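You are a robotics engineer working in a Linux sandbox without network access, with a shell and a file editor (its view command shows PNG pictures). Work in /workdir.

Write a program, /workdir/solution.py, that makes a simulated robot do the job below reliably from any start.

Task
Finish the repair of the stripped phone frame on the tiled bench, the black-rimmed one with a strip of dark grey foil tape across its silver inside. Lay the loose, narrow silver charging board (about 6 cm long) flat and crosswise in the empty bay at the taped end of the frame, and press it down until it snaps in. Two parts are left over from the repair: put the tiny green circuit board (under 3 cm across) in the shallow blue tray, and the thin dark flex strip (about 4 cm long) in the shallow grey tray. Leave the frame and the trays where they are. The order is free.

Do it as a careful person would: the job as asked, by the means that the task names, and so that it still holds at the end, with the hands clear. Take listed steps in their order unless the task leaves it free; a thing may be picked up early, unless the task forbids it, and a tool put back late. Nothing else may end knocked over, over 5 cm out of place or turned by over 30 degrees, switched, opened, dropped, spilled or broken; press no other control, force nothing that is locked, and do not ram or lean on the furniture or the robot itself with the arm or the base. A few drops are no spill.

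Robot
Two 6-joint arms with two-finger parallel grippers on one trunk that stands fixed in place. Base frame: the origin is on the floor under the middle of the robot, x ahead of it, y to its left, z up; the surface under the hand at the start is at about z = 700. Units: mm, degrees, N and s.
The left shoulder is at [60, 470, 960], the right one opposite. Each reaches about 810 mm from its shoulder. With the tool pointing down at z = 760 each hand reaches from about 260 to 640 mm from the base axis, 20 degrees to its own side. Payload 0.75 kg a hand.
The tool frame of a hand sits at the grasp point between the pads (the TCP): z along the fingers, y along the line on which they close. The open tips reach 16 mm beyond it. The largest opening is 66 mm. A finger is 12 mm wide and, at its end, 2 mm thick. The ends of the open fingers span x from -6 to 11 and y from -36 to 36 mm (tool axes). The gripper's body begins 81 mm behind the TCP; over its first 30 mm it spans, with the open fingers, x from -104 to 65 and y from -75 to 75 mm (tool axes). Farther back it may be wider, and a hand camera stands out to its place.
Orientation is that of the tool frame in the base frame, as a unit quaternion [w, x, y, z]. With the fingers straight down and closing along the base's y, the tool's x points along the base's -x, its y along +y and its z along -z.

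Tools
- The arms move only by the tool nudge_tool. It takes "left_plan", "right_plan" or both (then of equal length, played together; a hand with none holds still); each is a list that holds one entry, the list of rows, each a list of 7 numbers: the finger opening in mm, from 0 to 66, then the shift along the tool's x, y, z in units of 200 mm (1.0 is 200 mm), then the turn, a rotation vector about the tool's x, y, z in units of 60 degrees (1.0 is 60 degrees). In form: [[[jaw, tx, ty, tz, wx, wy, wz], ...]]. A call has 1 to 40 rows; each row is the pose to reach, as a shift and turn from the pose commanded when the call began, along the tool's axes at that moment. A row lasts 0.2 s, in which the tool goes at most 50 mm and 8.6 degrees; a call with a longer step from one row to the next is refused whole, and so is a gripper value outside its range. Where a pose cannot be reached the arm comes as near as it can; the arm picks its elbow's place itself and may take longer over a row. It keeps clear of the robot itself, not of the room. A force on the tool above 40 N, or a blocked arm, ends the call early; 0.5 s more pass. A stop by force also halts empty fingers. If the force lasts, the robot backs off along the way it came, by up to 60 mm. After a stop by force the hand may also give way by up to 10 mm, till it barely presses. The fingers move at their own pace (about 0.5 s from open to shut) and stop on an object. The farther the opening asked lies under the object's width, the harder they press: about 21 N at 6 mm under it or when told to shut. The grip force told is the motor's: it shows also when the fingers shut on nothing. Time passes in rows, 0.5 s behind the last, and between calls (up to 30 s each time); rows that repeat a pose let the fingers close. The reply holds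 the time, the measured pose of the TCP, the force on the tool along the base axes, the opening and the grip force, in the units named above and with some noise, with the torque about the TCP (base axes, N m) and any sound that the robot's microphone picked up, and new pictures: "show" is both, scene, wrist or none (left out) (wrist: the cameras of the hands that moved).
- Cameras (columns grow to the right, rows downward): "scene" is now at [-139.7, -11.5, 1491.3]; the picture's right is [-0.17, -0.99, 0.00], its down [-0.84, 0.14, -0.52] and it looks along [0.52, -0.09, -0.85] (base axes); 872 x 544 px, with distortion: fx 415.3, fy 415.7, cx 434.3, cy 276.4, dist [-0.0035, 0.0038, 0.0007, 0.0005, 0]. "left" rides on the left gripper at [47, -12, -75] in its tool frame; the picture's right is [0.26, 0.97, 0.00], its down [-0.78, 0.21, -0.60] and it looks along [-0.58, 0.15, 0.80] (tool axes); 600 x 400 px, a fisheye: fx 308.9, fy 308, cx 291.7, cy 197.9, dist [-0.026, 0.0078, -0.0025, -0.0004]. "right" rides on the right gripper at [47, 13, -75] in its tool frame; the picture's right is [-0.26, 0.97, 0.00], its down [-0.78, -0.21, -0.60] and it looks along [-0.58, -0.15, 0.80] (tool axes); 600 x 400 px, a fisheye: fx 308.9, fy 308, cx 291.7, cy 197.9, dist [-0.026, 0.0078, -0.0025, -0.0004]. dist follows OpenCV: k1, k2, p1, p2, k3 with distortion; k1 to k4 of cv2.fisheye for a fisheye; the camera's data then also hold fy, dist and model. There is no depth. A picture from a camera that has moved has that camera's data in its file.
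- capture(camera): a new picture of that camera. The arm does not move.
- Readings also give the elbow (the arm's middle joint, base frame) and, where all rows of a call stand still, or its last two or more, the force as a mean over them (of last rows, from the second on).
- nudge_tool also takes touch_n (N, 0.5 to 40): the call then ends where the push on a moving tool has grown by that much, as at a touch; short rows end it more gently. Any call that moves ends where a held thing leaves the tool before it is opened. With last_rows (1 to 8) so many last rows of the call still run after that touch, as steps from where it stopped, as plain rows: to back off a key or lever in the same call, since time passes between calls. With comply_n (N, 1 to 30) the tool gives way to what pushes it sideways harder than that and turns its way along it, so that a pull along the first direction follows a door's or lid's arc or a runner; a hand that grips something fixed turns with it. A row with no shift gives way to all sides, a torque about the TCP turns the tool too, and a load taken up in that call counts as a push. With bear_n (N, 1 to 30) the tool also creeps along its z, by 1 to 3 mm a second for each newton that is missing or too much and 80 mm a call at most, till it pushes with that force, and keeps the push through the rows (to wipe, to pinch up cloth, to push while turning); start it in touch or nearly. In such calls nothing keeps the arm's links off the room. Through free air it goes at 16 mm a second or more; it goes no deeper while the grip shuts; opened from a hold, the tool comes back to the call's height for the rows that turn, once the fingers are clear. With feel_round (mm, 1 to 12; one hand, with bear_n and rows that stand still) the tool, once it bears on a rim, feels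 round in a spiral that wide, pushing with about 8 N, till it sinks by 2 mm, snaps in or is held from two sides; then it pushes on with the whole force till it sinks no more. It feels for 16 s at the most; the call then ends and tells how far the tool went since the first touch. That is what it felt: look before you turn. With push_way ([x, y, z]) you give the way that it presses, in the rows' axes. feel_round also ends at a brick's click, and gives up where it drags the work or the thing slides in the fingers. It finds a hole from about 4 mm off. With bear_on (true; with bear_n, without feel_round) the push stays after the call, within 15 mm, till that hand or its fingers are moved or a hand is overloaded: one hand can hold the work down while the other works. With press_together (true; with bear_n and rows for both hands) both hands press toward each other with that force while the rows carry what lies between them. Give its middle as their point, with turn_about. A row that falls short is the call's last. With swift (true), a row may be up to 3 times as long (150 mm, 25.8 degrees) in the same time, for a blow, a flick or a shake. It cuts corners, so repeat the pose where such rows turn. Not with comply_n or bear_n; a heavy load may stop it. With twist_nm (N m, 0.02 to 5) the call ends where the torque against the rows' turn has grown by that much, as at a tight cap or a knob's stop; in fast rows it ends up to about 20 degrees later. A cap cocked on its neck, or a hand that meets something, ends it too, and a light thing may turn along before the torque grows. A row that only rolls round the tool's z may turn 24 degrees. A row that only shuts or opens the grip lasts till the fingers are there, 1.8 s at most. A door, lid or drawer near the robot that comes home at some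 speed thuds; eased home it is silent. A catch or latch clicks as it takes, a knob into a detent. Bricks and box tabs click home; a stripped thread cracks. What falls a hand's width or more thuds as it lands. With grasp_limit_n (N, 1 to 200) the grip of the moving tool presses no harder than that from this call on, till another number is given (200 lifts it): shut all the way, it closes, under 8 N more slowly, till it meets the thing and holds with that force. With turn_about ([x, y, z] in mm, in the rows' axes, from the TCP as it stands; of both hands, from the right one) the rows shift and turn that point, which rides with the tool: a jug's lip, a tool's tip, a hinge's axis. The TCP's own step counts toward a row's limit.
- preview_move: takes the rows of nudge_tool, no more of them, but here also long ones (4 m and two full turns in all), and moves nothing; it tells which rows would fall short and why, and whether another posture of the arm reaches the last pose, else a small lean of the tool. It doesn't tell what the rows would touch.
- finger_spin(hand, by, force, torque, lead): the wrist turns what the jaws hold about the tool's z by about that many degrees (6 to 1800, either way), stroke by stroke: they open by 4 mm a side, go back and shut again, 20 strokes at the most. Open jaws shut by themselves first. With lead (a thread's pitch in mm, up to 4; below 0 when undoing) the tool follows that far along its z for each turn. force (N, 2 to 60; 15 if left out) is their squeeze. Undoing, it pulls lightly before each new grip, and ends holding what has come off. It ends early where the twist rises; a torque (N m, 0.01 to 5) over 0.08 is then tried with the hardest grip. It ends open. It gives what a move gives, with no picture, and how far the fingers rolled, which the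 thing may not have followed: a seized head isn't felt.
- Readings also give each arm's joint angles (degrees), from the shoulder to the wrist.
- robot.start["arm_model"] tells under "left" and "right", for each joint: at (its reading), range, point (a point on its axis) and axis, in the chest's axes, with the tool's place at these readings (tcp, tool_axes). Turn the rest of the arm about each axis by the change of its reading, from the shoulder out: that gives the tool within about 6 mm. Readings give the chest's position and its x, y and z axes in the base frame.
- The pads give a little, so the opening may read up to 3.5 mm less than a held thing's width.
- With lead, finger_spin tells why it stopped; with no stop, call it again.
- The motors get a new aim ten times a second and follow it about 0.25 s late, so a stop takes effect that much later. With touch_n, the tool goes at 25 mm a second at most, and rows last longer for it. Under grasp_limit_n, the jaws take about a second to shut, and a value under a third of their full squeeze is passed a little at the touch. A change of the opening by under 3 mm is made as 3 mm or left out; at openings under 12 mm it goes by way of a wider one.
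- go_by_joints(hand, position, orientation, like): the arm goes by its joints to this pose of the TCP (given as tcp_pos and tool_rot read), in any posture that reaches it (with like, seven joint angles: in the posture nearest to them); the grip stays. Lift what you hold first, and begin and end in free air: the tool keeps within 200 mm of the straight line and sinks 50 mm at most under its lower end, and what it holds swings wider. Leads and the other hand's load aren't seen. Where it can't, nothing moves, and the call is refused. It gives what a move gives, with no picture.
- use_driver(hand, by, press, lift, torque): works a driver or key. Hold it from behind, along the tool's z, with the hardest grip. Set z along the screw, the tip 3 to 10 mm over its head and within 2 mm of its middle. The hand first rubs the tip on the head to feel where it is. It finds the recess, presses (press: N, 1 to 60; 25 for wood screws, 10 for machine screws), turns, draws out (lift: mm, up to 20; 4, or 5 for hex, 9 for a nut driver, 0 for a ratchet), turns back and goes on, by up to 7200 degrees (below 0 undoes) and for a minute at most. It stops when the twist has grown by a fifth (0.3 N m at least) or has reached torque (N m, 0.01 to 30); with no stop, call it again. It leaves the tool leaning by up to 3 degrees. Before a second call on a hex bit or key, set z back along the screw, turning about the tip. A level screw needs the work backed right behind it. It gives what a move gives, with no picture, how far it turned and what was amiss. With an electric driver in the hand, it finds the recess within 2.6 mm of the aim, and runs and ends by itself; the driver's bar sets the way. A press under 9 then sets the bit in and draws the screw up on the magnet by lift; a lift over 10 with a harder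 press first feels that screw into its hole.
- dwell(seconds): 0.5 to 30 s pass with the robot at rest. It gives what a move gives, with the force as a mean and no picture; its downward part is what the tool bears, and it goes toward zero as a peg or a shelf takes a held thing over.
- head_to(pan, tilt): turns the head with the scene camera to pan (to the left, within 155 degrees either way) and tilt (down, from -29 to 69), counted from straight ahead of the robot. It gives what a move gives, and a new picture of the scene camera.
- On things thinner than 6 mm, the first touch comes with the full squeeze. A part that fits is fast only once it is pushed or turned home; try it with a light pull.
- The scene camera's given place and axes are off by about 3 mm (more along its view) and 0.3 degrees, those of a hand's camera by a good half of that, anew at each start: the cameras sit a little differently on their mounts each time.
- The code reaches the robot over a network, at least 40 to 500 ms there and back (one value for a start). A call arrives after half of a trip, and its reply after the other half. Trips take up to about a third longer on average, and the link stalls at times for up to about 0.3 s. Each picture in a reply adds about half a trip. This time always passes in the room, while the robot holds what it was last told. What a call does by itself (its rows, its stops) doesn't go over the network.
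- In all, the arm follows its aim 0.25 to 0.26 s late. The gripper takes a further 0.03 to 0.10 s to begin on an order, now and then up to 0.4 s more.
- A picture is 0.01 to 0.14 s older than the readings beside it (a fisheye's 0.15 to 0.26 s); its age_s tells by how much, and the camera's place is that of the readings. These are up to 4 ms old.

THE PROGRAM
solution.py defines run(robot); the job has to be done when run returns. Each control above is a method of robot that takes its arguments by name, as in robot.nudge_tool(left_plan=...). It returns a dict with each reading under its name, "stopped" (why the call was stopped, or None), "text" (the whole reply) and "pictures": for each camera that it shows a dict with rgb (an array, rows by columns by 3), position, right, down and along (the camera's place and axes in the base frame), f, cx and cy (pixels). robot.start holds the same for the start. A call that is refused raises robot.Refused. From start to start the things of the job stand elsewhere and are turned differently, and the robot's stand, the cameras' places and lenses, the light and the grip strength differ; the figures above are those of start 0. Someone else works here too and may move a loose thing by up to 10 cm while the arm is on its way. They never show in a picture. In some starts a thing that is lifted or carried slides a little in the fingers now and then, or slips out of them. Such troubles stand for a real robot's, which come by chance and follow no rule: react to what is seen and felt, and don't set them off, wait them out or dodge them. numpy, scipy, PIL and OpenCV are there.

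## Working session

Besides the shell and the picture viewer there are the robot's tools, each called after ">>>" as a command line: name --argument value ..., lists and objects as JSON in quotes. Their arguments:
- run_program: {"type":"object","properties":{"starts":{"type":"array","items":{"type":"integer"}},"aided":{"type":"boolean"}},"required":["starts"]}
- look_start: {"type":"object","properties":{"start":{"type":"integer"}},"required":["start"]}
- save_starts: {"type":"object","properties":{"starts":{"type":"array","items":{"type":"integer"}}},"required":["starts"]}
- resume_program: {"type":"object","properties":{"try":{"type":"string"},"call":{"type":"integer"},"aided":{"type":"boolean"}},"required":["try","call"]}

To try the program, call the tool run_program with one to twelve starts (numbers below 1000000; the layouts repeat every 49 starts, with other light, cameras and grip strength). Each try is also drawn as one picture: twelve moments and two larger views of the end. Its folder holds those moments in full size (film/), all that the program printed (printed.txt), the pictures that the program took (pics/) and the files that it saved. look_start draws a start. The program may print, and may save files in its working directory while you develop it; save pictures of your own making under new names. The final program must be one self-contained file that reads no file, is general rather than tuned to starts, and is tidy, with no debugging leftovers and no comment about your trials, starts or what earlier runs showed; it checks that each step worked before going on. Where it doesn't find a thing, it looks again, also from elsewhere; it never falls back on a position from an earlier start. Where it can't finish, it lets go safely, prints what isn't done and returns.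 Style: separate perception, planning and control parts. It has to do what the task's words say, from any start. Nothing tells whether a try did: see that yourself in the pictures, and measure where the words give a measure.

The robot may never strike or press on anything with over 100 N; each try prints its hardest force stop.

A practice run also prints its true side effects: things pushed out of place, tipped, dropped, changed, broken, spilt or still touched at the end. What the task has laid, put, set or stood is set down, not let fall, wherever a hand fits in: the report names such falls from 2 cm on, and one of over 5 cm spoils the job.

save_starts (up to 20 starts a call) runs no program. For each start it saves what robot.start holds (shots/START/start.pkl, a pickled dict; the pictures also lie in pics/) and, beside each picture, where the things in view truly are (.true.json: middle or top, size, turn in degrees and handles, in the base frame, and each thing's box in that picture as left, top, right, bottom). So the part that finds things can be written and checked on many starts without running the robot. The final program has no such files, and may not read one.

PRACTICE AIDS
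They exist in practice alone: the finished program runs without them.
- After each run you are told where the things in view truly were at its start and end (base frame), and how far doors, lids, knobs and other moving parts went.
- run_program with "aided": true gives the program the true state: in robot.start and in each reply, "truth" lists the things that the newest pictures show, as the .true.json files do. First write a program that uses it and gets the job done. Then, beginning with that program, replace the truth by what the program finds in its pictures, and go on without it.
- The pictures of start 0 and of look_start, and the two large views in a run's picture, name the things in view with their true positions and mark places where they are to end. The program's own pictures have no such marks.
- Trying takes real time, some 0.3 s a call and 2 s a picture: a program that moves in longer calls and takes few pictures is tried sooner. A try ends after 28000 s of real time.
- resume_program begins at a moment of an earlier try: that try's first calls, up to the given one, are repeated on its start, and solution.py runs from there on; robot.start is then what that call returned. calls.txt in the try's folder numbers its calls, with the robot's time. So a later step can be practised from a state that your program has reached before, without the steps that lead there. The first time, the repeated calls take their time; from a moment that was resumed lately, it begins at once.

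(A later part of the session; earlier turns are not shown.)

```bash
cd /workdir; head -c 29000 src/g_job.py
```

```text
# ------------------------------------------------------------------ the job

SIDES = {"left": 1, "right": -1}
WIDE = 66.0
ATTEMPTS = 12  # at each of the three parts
SHOVES = 14    # to get a thin part over the bench's edge
SEATED = 0.9   # the most by which an end of the charging board may be felt to stand over its seat
FLAT = 1.2     # the most by which its middle may be seen to


class Job:
    """The steps of the repair, each checked by what the cameras and the fingers tell."""

    def __init__(self, robot):
        self.robot, self.world = robot, World()
        self.arms = {side: Arm(robot, side) for side in SIDES}
        self.chains = {side: arm.chain for side, arm in self.arms.items()}
        self.carried = None   # the hold on the part in hand, and a safe place to lay it down
        for arm in self.arms.values():
            arm.engage()

    # ---- getting about

    def travel(self, arm, tip, rot):
        """Go to a pose over whatever lies between, and no higher than need be with a part in hand."""
        points, pace, ignore = hand_points(max(arm.jaw, arm.gap)), 20.0, ()
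        height = 14 if np.linalg.norm(tip - arm.tip) < 80 else 70
        if self.carried and self.carried[0].side == arm.side:
            hold, source = self.carried
            at, facing = hold.pose(source)
            load = (source.shape.corners() @ yawed(source.yaw).T + source.origin - at) @ facing
            points, height, pace, ignore = np.vstack([points, load]), min(height, 22), 10.0, (source.shape.thing,)
        for corner, facing in plan_travel(self.world, arm.chain, arm.joints, tip, rot, height, points, ignore):
            if not arm.is_at(corner, facing, 4.0, 4.0):
                arm.move(corner, facing, pace if np.linalg.norm(corner - arm.tip) > 40 else 7.0)

    def hover(self, arm, tip, rot):
        """Go to a pose, open the fingers as wide as there is room for, and take a picture."""
        rooms = {jaw: self.world.room(tip + hand_points(jaw) @ rot.T) for jaw in (WIDE, 45.0, 30.0, 15.0)}
        jaw = next(jaw for jaw, room in rooms.items() if room >= min(6.0, rooms[15.0]))
        arm.jaw = min(arm.jaw, jaw)
        self.travel(arm, tip, rot)
        arm.jaw = jaw
        return arm.look()

    def park(self, arm):
        """Take a hand out of the other one's way and out of the head camera's view."""
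        spot = np.array([380.0, SIDES[arm.side] * 260.0, BENCH_Z + 340])
        if np.linalg.norm(arm.tip - spot) > 30:
            if arm.tip[2] < BENCH_Z + 160:
                arm.move(np.r_[arm.tip[:2], BENCH_Z + 170], arm.rot, 20.0)
            arm.move(spot, hand_rotation(0), 30.0)

    def take_turn(self, side):
        for other in self.arms.values():
            if other.side != side:
                self.park(other)
        return self.arms[side]

    # ---- finding things

    def overview(self, pan=0.0):
        """Look over the bench with the head camera; give each thing's likely places."""
        for arm in self.arms.values():
            self.park(arm)
        picture = Picture(self.robot.head_to(pan=pan, tilt=54.0)["pictures"]["scene"])
        self.world.cans = find_cans(picture) or self.world.cans
        likely = survey(picture)
        for shape, places in likely.items():
            if places and (shape in LARGE or shape not in self.world.places):
                self.world.note(places[0])
        return likely

    def locate(self, arm, picture, known, radius, ground=BENCH):
        """Where a hand's picture shows a thing near a known place, or None. It may jut over the bench's edge."""
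        def possible(place):
            turned = abs(wrap(place.yaw - known.yaw)) > 60
            return self.world.is_free(place) and not (known is self.world.places.get(FRAME) and turned)

        place = arm.eye.locate(picture, known, radius, possible, ground)
        if place is None and self.world.edge is not None and known.x < self.world.edge + 25:
            place = arm.eye.locate(picture.inside(self.world.edge), known, radius, possible, ground)
        return place

    def locate_by_frame(self, arm, picture, known, radius):
        """Where a hand's picture shows the charging board on the frame or leaning on it, or None."""
        with suppress(Lost):   # the board may hide too much of it
            self.see(arm, FRAME, 25, picture)
        return locate_on_frame(picture, known.origin, radius)

    def see(self, arm, shape, radius, picture=None, ground=BENCH):
        """Find a thing again in the hand's picture, within radius of where it was."""
        picture, known = picture or arm.look(), self.world.places[shape]
        by_frame = shape is BOARD and self.world.frame_gap(known) < 8
        place = None if by_frame and known.z > BENCH_Z else self.locate(arm, picture, known, radius, ground)
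        if place is None and by_frame:
            place = self.locate_by_frame(arm, picture, known, min(radius, 40))
        if place is None:
            raise Lost(shape)
        self.world.note(place)
        trace("saw", place, terr(arm, place))
        return place

    def hints(self, shape):
        """Where to look for a lost thing: where it was, where the head camera suggests, then everywhere."""
        if shape in self.world.places:
            yield self.world.places[shape]
        if shape is BOARD and FRAME in self.world.places and shape in self.world.places:
            yield from (Place(shape, *self.world.places[FRAME].point(x)[:2], 0.0) for x in (-60, 0, 60))
        for pan in (0.0, 20.0):
            yield from self.overview(pan)[shape][:2]
        for y, x in product((-320, -160, 0, 160, 320), (300, 480)):
            yield Place(shape, x, y, 0.0)

    def search(self, hint, heights):
        """Look around a hint with a hand's camera: on the frame, the bench and in the trays. None if nothing shows."""
        arm, places = self.take_turn("left" if hint.y > 0 else "right"), self.world.places
        picture = self.hover(arm, *plan_view(self.world, arm.chain, hint.origin, heights))
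        near = [shape for shape in LARGE if hint.shape not in LARGE and shape in places and places[shape].clearance(hint.origin) < 60]
        for z, ground in [(BENCH_Z, BENCH)] + [(BENCH_Z + TRAY_FLOOR, tray.paint[-1][1]) for tray in near if tray in TRAYS]:
            if place := self.locate(arm, picture, replace(hint, z=z), 130, ground):
                return place
        return self.locate_by_frame(arm, picture, hint, 50) if hint.shape is BOARD and FRAME in near else None

    def find(self, shape):
        """Search for a thing until a hand's camera shows it, and a small one again from close by."""
        for hint in self.hints(shape):
            place = self.search(hint, (90, 170))
            if place and shape not in LARGE:
                place = self.search(place, (45, 90, 170))
            if place:
                self.world.note(place)
                trace("found", place, [terr(arm, place) for arm in self.arms.values()])
                return
        raise Trouble(f"the {shape.name} is nowhere to be seen")

    def find_edge(self, side):
        """Look for the bench's front edge with a hand's camera, unless it is known."""
        for y in (180.0, 260.0, 100.0):
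            if self.world.edge is None:
                arm = self.take_turn(side)
                picture = self.hover(arm, np.array([285.0, SIDES[side] * y, BENCH_Z + 90]), hand_rotation(0.0, -35.0))
                nearest = min([self.world.places[shape].x - 40 for shape in LARGE if shape in self.world.places] + [400.0])
                self.world.edge = arm.eye.bench_edge(picture, 170.0, nearest)
        if self.world.edge is None:
            raise Trouble("the bench's front edge is nowhere to be seen")

    # ---- taking and setting down

    def approach(self, part, goals, ignore):
        """Bring the best hand over a part; give its hold, the goal, and whether that is only a stop on the way."""
        for _ in range(4):
            planned = self.world.places[part]
            cost, hold, goal = plan_transfer(self.world, self.chains, planned, goals, ignore)
            relay = False
            if cost > 2 * RELAY_COST:
                self.find_edge(plan_side(self.chains, planned))
                stops = relay_goals(self.world, self.chains, part, goals, ignore)
                detour = plan_transfer(self.world, self.chains, planned, stops, ignore)
                if relay := detour[0] + RELAY_COST < cost:
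                    cost, hold, goal = detour
            if hold is None:
                raise Trouble(f"neither hand can take the {part.name} to its place")
            trace("PLAN", cost, relay, hold, goal)
            self.world.tried.append((hold, planned))
            arm = self.take_turn(hold.side)
            tip, rot = hold.pose(planned)
            place = self.see(arm, part, 130, self.hover(arm, tip + 40 * UP, rot))
            if is_near(place, planned, 25, 15):
                return hold, goal, relay
        raise Trouble(f"the {part.name} does not stay in its place")

    def close_in(self, part, hold):
        """From above a part, bring the open fingers down around it by sight."""
        arm = self.arms[hold.side]
        arm.jaw = hold.jaw
        tip, rot = hold.pose(self.world.places[part])
        arm.move(tip + 6 * UP, rot, 4.0)
        for _ in range(4):
            with suppress(Lost):   # from so near the fingers may hide it
                tip, rot = hold.pose(self.see(arm, part, 6))
            if arm.is_at(tip + 5 * UP, rot, 0.9, 2.5):
                break
            arm.settle(tip + 5 * UP, rot, 0.6, 2.0)
        arm.touch_down(tip - 1.5 * UP, rot)
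        trace("down", arm.tip - tip, turn_vector(arm.rot @ rot.T), arm.force)

    def holding(self):
        """Whether the fingers press on something as wide as the part. The grip may slacken for a moment."""
        hold = self.carried[0]
        arm = self.arms[hold.side]
        for _ in range(2):
            if arm.squeeze > 2.5 and max(arm.jaw + 0.3, hold.grip.width - 3.5) < arm.gap < hold.grip.width + 3:
                return True
            arm.play([arm.aim])
        return False

    def check_grip(self):
        arm = self.arms[self.carried[0].side]
        trace("grip", arm.gap, arm.squeeze, tinfo(arm, self.carried[1].shape))
        if not self.holding():
            raise Trouble(f"the fingers do not hold the {self.carried[1].shape.name}")

    def pick(self, part, goals, ignore=()):
        """Pinch a part where it lies, with a hold that suits one of the goals; by way of a stop on the bench if need be."""
        for _ in range(3):
            hold, goal, relay = self.approach(part, goals, ignore)
            arm, (tip, rot) = self.arms[hold.side], hold.pose(self.world.places[part])
            self.see(arm, part, 12, self.hover(arm, tip + 16 * UP, rot))
            self.close_in(part, hold)
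            self.carried = (hold, self.world.places[part])
            arm.pinch(hold.grip.width, 6.0 if part is BOARD else 3.0)
            self.check_grip()
            arm.rise(12.0, 3.0)
            self.check_grip()
            if not relay:
                return goal
            self.set_down(goal)
        raise Trouble(f"neither hand can take the {part.name} to its place")

    def set_down(self, goal):
        """Lay the part in hand down at goal and let go."""
        hold = self.carried[0]
        arm, (tip, rot) = self.arms[hold.side], hold.pose(goal)
        self.travel(arm, tip + 14 * UP, rot)
        self.check_grip()
        arm.touch_down(tip - 5.5 * UP, rot, 3.0)
        trace("set down", arm.tip - tip, arm.force, tinfo(arm, goal.shape))
        arm.rise(2.0, 1.0)   # so that the opening fingers do not drag a tray along
        self.world.note(goal)
        self.let_go()

    def let_go(self, rise=30.0):
        hold, self.carried = self.carried[0], None
        arm = self.arms[hold.side]
        arm.grip(hold.jaw)
        arm.rise(rise, 5.0)

    # ---- the left-over parts

    def inspect_near_edge(self, planner, part, expected):
        """See the edge and a part near it in one picture. Where it is expected, the part may be too much in the shade."""
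        arm = self.take_turn(planner.side)
        planner.choose_lean(arm.eye.read_pose)
        picture = self.hover(arm, *planner.view(self.world.places[part]))
        for first in (True, False):
            edge = arm.eye.bench_edge(picture, self.world.edge - 22, self.world.edge + 22)
            if edge is None:
                self.world.edge = None
                raise Trouble("the bench's front edge is not where it was")
            self.world.edge = edge
            if first:
                try:
                    self.see(arm, part, 12, picture.inside(edge))
                except Lost:
                    trace("UNSEEN", tinfo(arm, part))
                    if not expected:
                        raise
        trace("EDGE", self.world.edge, "lean", planner.lean, "inside", self.world.places[part].x - self.world.edge, tinfo(arm, part))

    def shove(self, part, shove, look):
        """Turn a part between loose fingers or drag it under shut ones; with look, see it again just before."""
        hold, goal = shove.hold, shove.goal
        arm, place = self.take_turn(hold.side), self.world.places[part]
        trace("SHOVE", hold, goal)
        if look:
            tip, rot = hold.pose(place)
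            seen = self.see(arm, part, 20, self.hover(arm, tip + 14 * UP, rot))
            if seen.shape is not place.shape or not is_near(seen, place, 8, 12):
                return
            place = seen
        tip, rot = hold.pose(place)
        arm.jaw = hold.jaw if shove.gap else 0.0
        arm.move(tip + 6 * UP, rot, 4.0)
        arm.settle(tip + 5 * UP, rot, 0.7, 2.0)
        arm.touch_down(tip - 2 * UP, rot)
        trace("down", arm.tip - tip, turn_vector(arm.rot @ rot.T), arm.force)
        if shove.gap:
            arm.grip(shove.gap)
            arm.twist(shove.sweep)
            arm.grip(hold.jaw)
        else:
            start = arm.tip
            arm.slide(start + goal.origin - place.origin, rot, 4.0)
            goal = Place(place.shape, *(place.origin + arm.tip - start)[:2], place.yaw)
            trace("touch z", arm.tip[2] - tip[2])
            arm.eye.correct(2, np.clip(tip[2] - arm.tip[2], -3.0, 3.0), 0.3)
        self.world.note(goal)
        arm.rise(14.0)
        trace("shoved", goal, terr(arm, goal))

    def work_to_edge(self, planner, part):
        """Shove a thin part, looking after each shove, till it juts squarely over the bench's edge."""
        arm, place = self.take_turn(planner.side), self.world.places[part]
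        planner.choose_lean(arm.eye.read_pose)
        self.see(arm, part, 130, self.hover(arm, np.r_[max(place.x, 265.0), place.y, BENCH_Z + 45], hand_rotation(0.0, -12.0)))
        outward, shove = False, None
        for count in range(SHOVES):
            if planner.is_near(self.world.places[part]):
                self.inspect_near_edge(planner, part, outward)
            elif count:
                self.see(arm, part, 25, self.hover(arm, arm.tip, arm.rot))
            before, place = place, self.world.places[part]
            if shove:
                planner.learn(before, shove, place)
            if place.shape not in OVERHANGS:
                raise Trouble(f"the {part.name} stands on its edge")
            shove = planner.next_step(place, count < 5)
            if shove is None:
                return
            arm, outward = self.arms[shove.hold.side], shove.goal.x < planner.waiting_x - 10
            self.shove(part, shove, not outward and place.x > self.world.edge + 25)
        raise Trouble(f"the {part.name} does not come to lie right at the bench's edge")

    def take_at_edge(self, planner, part):
        """Pinch the end of a part that juts over the edge, and bring it back over the bench."""
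        place = self.world.places[part]
        hold = planner.bite(place)
        arm, (tip, rot) = self.arms[hold.side], hold.pose(place)
        arm.jaw = hold.jaw
        for spot in (tip - out * heading(0.0) for out in (0.0, 1.5, 3.0)):
            arm.move(spot + 8 * UP, rot, 4.0)
            arm.settle(spot + 7 * UP, rot, 0.7, 1.5)
            arm.move(spot + 0.3 * UP, rot, 1.5)
            arm.settle(spot, rot, 0.9, 0.5)
            trace("BITE", arm.miss(spot, rot), arm.force, tinfo(arm, part))
            if arm.is_at(spot, rot, 2.5, 1.2):
                break
        else:
            raise Trouble("the fingers do not get down beside the bench's edge")
        self.carried = (replace(hold, grip=replace(hold.grip, z=0.0)), replace(place, x=max(planner.waiting_x, 265.0)))
        arm.grip(hold.grip.width - 3.0)
        self.check_grip()
        arm.rise(BITE + 4.0, 2.0)
        arm.move(hold.pose(self.carried[1])[0] + (BITE + 7.0) * UP, rot, 8.0)
        self.check_grip()

    def in_tray(self, part, tray):
        return self.world.places[tray].clearance(self.world.places[part].origin) < -12

    def sort(self, part, tray):
        """Put a left-over part in its tray."""
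        if self.in_tray(part, tray):
            return
        place, goals = self.world.places[part], tray_goals(part, self.world.places[tray])
        if place.shape in OVERHANGS and place.z == BENCH_Z:
            planner = EdgePlanner(self.world, self.chains, plan_side(self.chains, self.world.places[tray]), tray)
            self.find_edge(planner.side)
            self.work_to_edge(planner, part)
            self.take_at_edge(planner, part)
            goal = plan_goal(self.world, self.chains[planner.side], *self.carried, goals, (part,))[1]
            if goal is None:
                raise Trouble(f"the {tray.name} is out of reach")
        else:
            goal = self.pick(part, goals)
        arm = self.arms[self.carried[0].side]
        self.set_down(goal)
        self.see(arm, part, 40, self.hover(arm, arm.tip, arm.rot), tray.paint[-1][1])
        self.overview()
        if not self.in_tray(part, tray):
            raise Trouble(f"the {part.name} is not in the {tray.name}")

    # ---- the charging board

    def sight_bay(self, arm, board, radius):
        """See the board in the hand and the frame in one picture; give the place of the board's seat."""
        picture = arm.look()
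        self.check_grip()
        if not board.follow(arm.eye, picture):
            raise Trouble("the charging board does not show in the hand")
        bay = bay_place(self.see(arm, FRAME, radius, picture))
        trace("over bay", bay.local(board.pose(arm.tip, arm.rot)[1]), wrap(yaw_of(board.pose(arm.tip, arm.rot)[0]) - bay.yaw), tr(arm))
        return bay

    def lay_board(self):
        """Take the charging board by its socket, set it on the catches by sight and push it in."""
        bay = self.pick(BOARD, [(0.0, bay_place(self.world.places[FRAME]))], (FRAME,))
        hold, source = self.carried
        arm, board = self.arms[hold.side], BoardInHand(source, *hold.pose(source))
        board.follow(arm.eye, arm.look())
        self.travel(arm, *board.hand_pose(bay, 22.0))
        bay = self.sight_bay(arm, board, 110)
        for count in range(6):
            arm.move(*board.hand_pose(bay, 11.0), 4.0)
            bay = self.sight_bay(arm, board, 10)
            arm.settle(*board.hand_pose(bay, 10.0), 1.0, 2.2)
            arm.lower(*board.hand_pose(bay, 5.5))
            bay = self.sight_bay(arm, board, 10)
            along, across, _ = np.abs(bay.local(board.pose(arm.tip, arm.rot)[1]))
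            if along < 1.2 and across < 1.5:
                break
            arm.rise(6.0, 2.0)
        try:
            arm.lower(*board.hand_pose(bay, 1.5))
            arm.press(24.0)
            trace("pressed", arm.miss(*board.hand_pose(bay, 0)), arm.force, tr(arm))
        finally:
            self.world.note(bay)
            self.let_go(16.0)
        self.check_bay(arm)

    def check_bay(self, arm):
        self.see(arm, BOARD, 25, self.hover(arm, arm.tip, arm.rot))
        if not self.in_bay():
            raise Trouble("the charging board does not lie in the bay")

    def in_bay(self, rise=np.inf):
        """Whether the charging board was last seen in the bay, no higher than rise over its seat."""
        bay, board = bay_place(self.world.places[FRAME]), self.world.places[BOARD]
        along, across, height = bay.local(board.origin)
        trace("inspect", bay.local(board.origin), wrap(board.yaw - bay.yaw))
        return abs(along) < 2.2 and abs(across) < 3.2 and height < rise and abs(wrap(board.yaw - bay.yaw)) < 7

    def snapped(self):
        """Whether the charging board has been heard to snap in, and not to pop out again."""
        return sum(arm.snaps for arm in self.arms.values()) > 0

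    def touch(self, arm, tip, rot):
        """Set the shut fingertips down on a point."""
        arm.jaw = 0.0
        arm.move(tip + 9 * UP, rot, 6.0)
        arm.settle(tip + 8 * UP, rot, 0.8, 2.0)
        arm.touch_down(tip - 3 * UP, rot, 2.5)

    def press_end(self, grips, force):
        """Press one end of the charging board under its catch; tell how high it then stands over its seat."""
        hold, beside = plan_press(self.world, self.chains, bay_place(self.world.places[FRAME]), grips,
                                  lambda side, tip, rot: self.arms[side].miss(tip, rot))
        arm = self.take_turn(hold.side)
        tip, rot = hold.pose(bay_place(self.world.places[FRAME]))
        bay = bay_place(self.see(arm, FRAME, 25, self.hover(arm, tip + 16 * UP, rot)))
        self.touch(arm, *beside.pose(bay))
        floor = arm.miss(*beside.pose(bay))[2]
        arm.rise(12.0)
        self.touch(arm, *hold.pose(bay))
        trace("on end", hold, beside.grip.x, beside.grip.y, floor, floor - arm.miss(*hold.pose(bay))[2], arm.force, tr(arm))
        arm.press(force)
        height = floor - arm.miss(*hold.pose(bay))[2]
        trace("pressed end", height, arm.miss(*hold.pose(bay))[:2], arm.force, tr(arm))
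        arm.rise(14.0)
        self.check_bay(arm)
        return height

    def fit_board(self, board, frame):
        """Lay the charging board in the bay and press it home. If it neither snaps nor sinks, lay it afresh."""
        for count in range(3):
            if not self.snapped() and (count or not self.in_bay()):
                self.lay_board()
            high = BOARD_ENDS
            for force in (26.0, 32.0):
                high = [end for end in high if not (self.snapped() and self.in_bay(FLAT)) and self.press_end(end, force) > SEATED]
            if self.snapped() or not high:
                return
        raise Trouble(f"the {board.name} does not snap into the {frame.name}")

    # ---- the whole

    def recover(self):
        """Lay down what is still in hand where it came from, and get the hands off the bench."""
        if self.carried and self.holding():
            self.set_down(self.carried[1])
        elif self.carried:
            hold, source = self.carried
            self.world.note(replace(source, x=self.arms[hold.side].tip[0], y=self.arms[hold.side].tip[1]))
            self.let_go()
        for arm in self.arms.values():
            if arm.tip[2] < BENCH_Z + 12:
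                arm.rise(20.0)

    def carry_out(self, step, part, home):
        """Do a step, looking afresh and trying again where it fails; give what went wrong last, if it never worked."""
        lost = None
        for _ in range(ATTEMPTS):
            try:
                self.recover()
                if lost is None:
                    self.overview()
                    lost = [shape for shape in (home, part) if shape not in self.world.places]
                while lost:
                    self.find(lost[0])
                    del lost[0]
                step(part, home)
                return None
            except Exception as trouble:
                trace("TROUBLE", repr(trouble) if isinstance(trouble, Trouble) else __import__("traceback").format_exc())
                reason = str(trouble)
                if lost == []:
                    lost = list(dict.fromkeys([getattr(trouble, "shape", part), part]))
        return reason

    def withdraw(self):
        """Let go of anything in hand, and take both hands away from the bench."""
        for _ in range(ATTEMPTS):
            with suppress(Trouble, self.robot.Refused):
                self.recover()
                for arm in self.arms.values():
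                    self.park(arm)
                return
        print("Not done: the hands are not clear of the bench.")


def work(robot):
    job = Job(robot)
    for step, part, home in ((job.fit_board, BOARD, FRAME), (job.sort, STRIP, GREY_TRAY), (job.sort, GREEN, BLUE_TRAY)):
        reason = job.carry_out(step, part, home)
        if reason is not None:
            print(f"Not done: putting the {part.name} in the {home.name} ({reason}).")
    job.withdraw()
```

```bash
cd /workdir; tail -c +29001 src/g_job.py; cat dev/dbg.py dev/main.py build.sh
```

```text
import pickle as _pk
np.set_printoptions(precision=2, suppress=True, linewidth=200)
LOG=[]
def trace(*a):
    a=[round(float(x),2) if isinstance(x,(float,np.floating)) else (f'{x.shape.name}({x.x:.1f},{x.y:.1f},{x.yaw:.1f})' if isinstance(x,Place) else x) for x in a]
    print(f'[{len(LOG)}]',*a,file=open('say.txt','a'))
def truth(r,name):
    for t in r.get('truth',[]):
        if t['name']==name: return t
class Spy:
    def __init__(s,robot): s._r=robot; s.start=robot.start; s.Refused=robot.Refused; LOG.append(('start',None,robot.start))
    def __getattr__(s,n):
        f=getattr(s._r,n)
        def g(**kw):
            r=f(**kw); LOG.append((n,kw,r))
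            if r.get('stopped'): trace('STOPPED',r['stopped'])
            extra=[l for l in r.get('text','').split('\n') if 'sound' in l or 'click' in l or 'heard' in l]
            if extra: trace('SOUND',extra)
            return r
        return g
def dump(): _pk.dump(LOG,open('log.pkl','wb'))
def tr(A):
    t=truth(A.reply,'charging board'); f=truth(A.reply,'stripped phone frame')
    c=[(x['name'][:4],x['now']) for x in A.reply.get('truth',[]) if 'catch' in x['name']]
    if not(t and f): return c
    d=(np.array(t['centre'])-f['centre'])@yawed(f['yaw'])
    return f"T {d[0]+62.5:.1f} {d[1]:.1f} z{t['foot_top_z']} yaw{wrap(t['yaw']-f['yaw'],180)} tilt{t['tilt']} {c}"
TNAME={STRIP:'black flex strip',GREEN:'small circuit board',BOARD:'charging board',FRAME:'stripped phone frame',BLUE_TRAY:'blue board tray',GREY_TRAY:'grey scrap tray'}
YO={STRIP:-22,GREEN:-6,BOARD:90}
def tinfo(A,shape):
    t=truth(A.reply,TNAME[shape.thing])
    return '' if not t else f"T({t['centre'][0]},{t['centre'][1]},{t['centre'][2]},y{wrap(t['yaw']+YO.get(shape.thing,0)):.0f},t{t['tilt']})"
def terr(A,p):
    t=truth(A.reply,TNAME[p.shape.thing])
    if not t: return ''
    return f"err({p.x-t['centre'][0]:.1f},{p.y-t['centre'][1]:.1f},{wrap(p.yaw-t['yaw']-YO.get(p.shape.thing,0)):.0f})"+('' if p.shape is p.shape.thing else ' VARIANT')
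def run(robot):
    robot=Spy(robot)
    try: work(robot)
    finally: dump()
#!/bin/sh
cd /workdir; cat src/[a-g]_*.py dev/dbg.py $1 > solution.py; python3 -m py_compile solution.py
```

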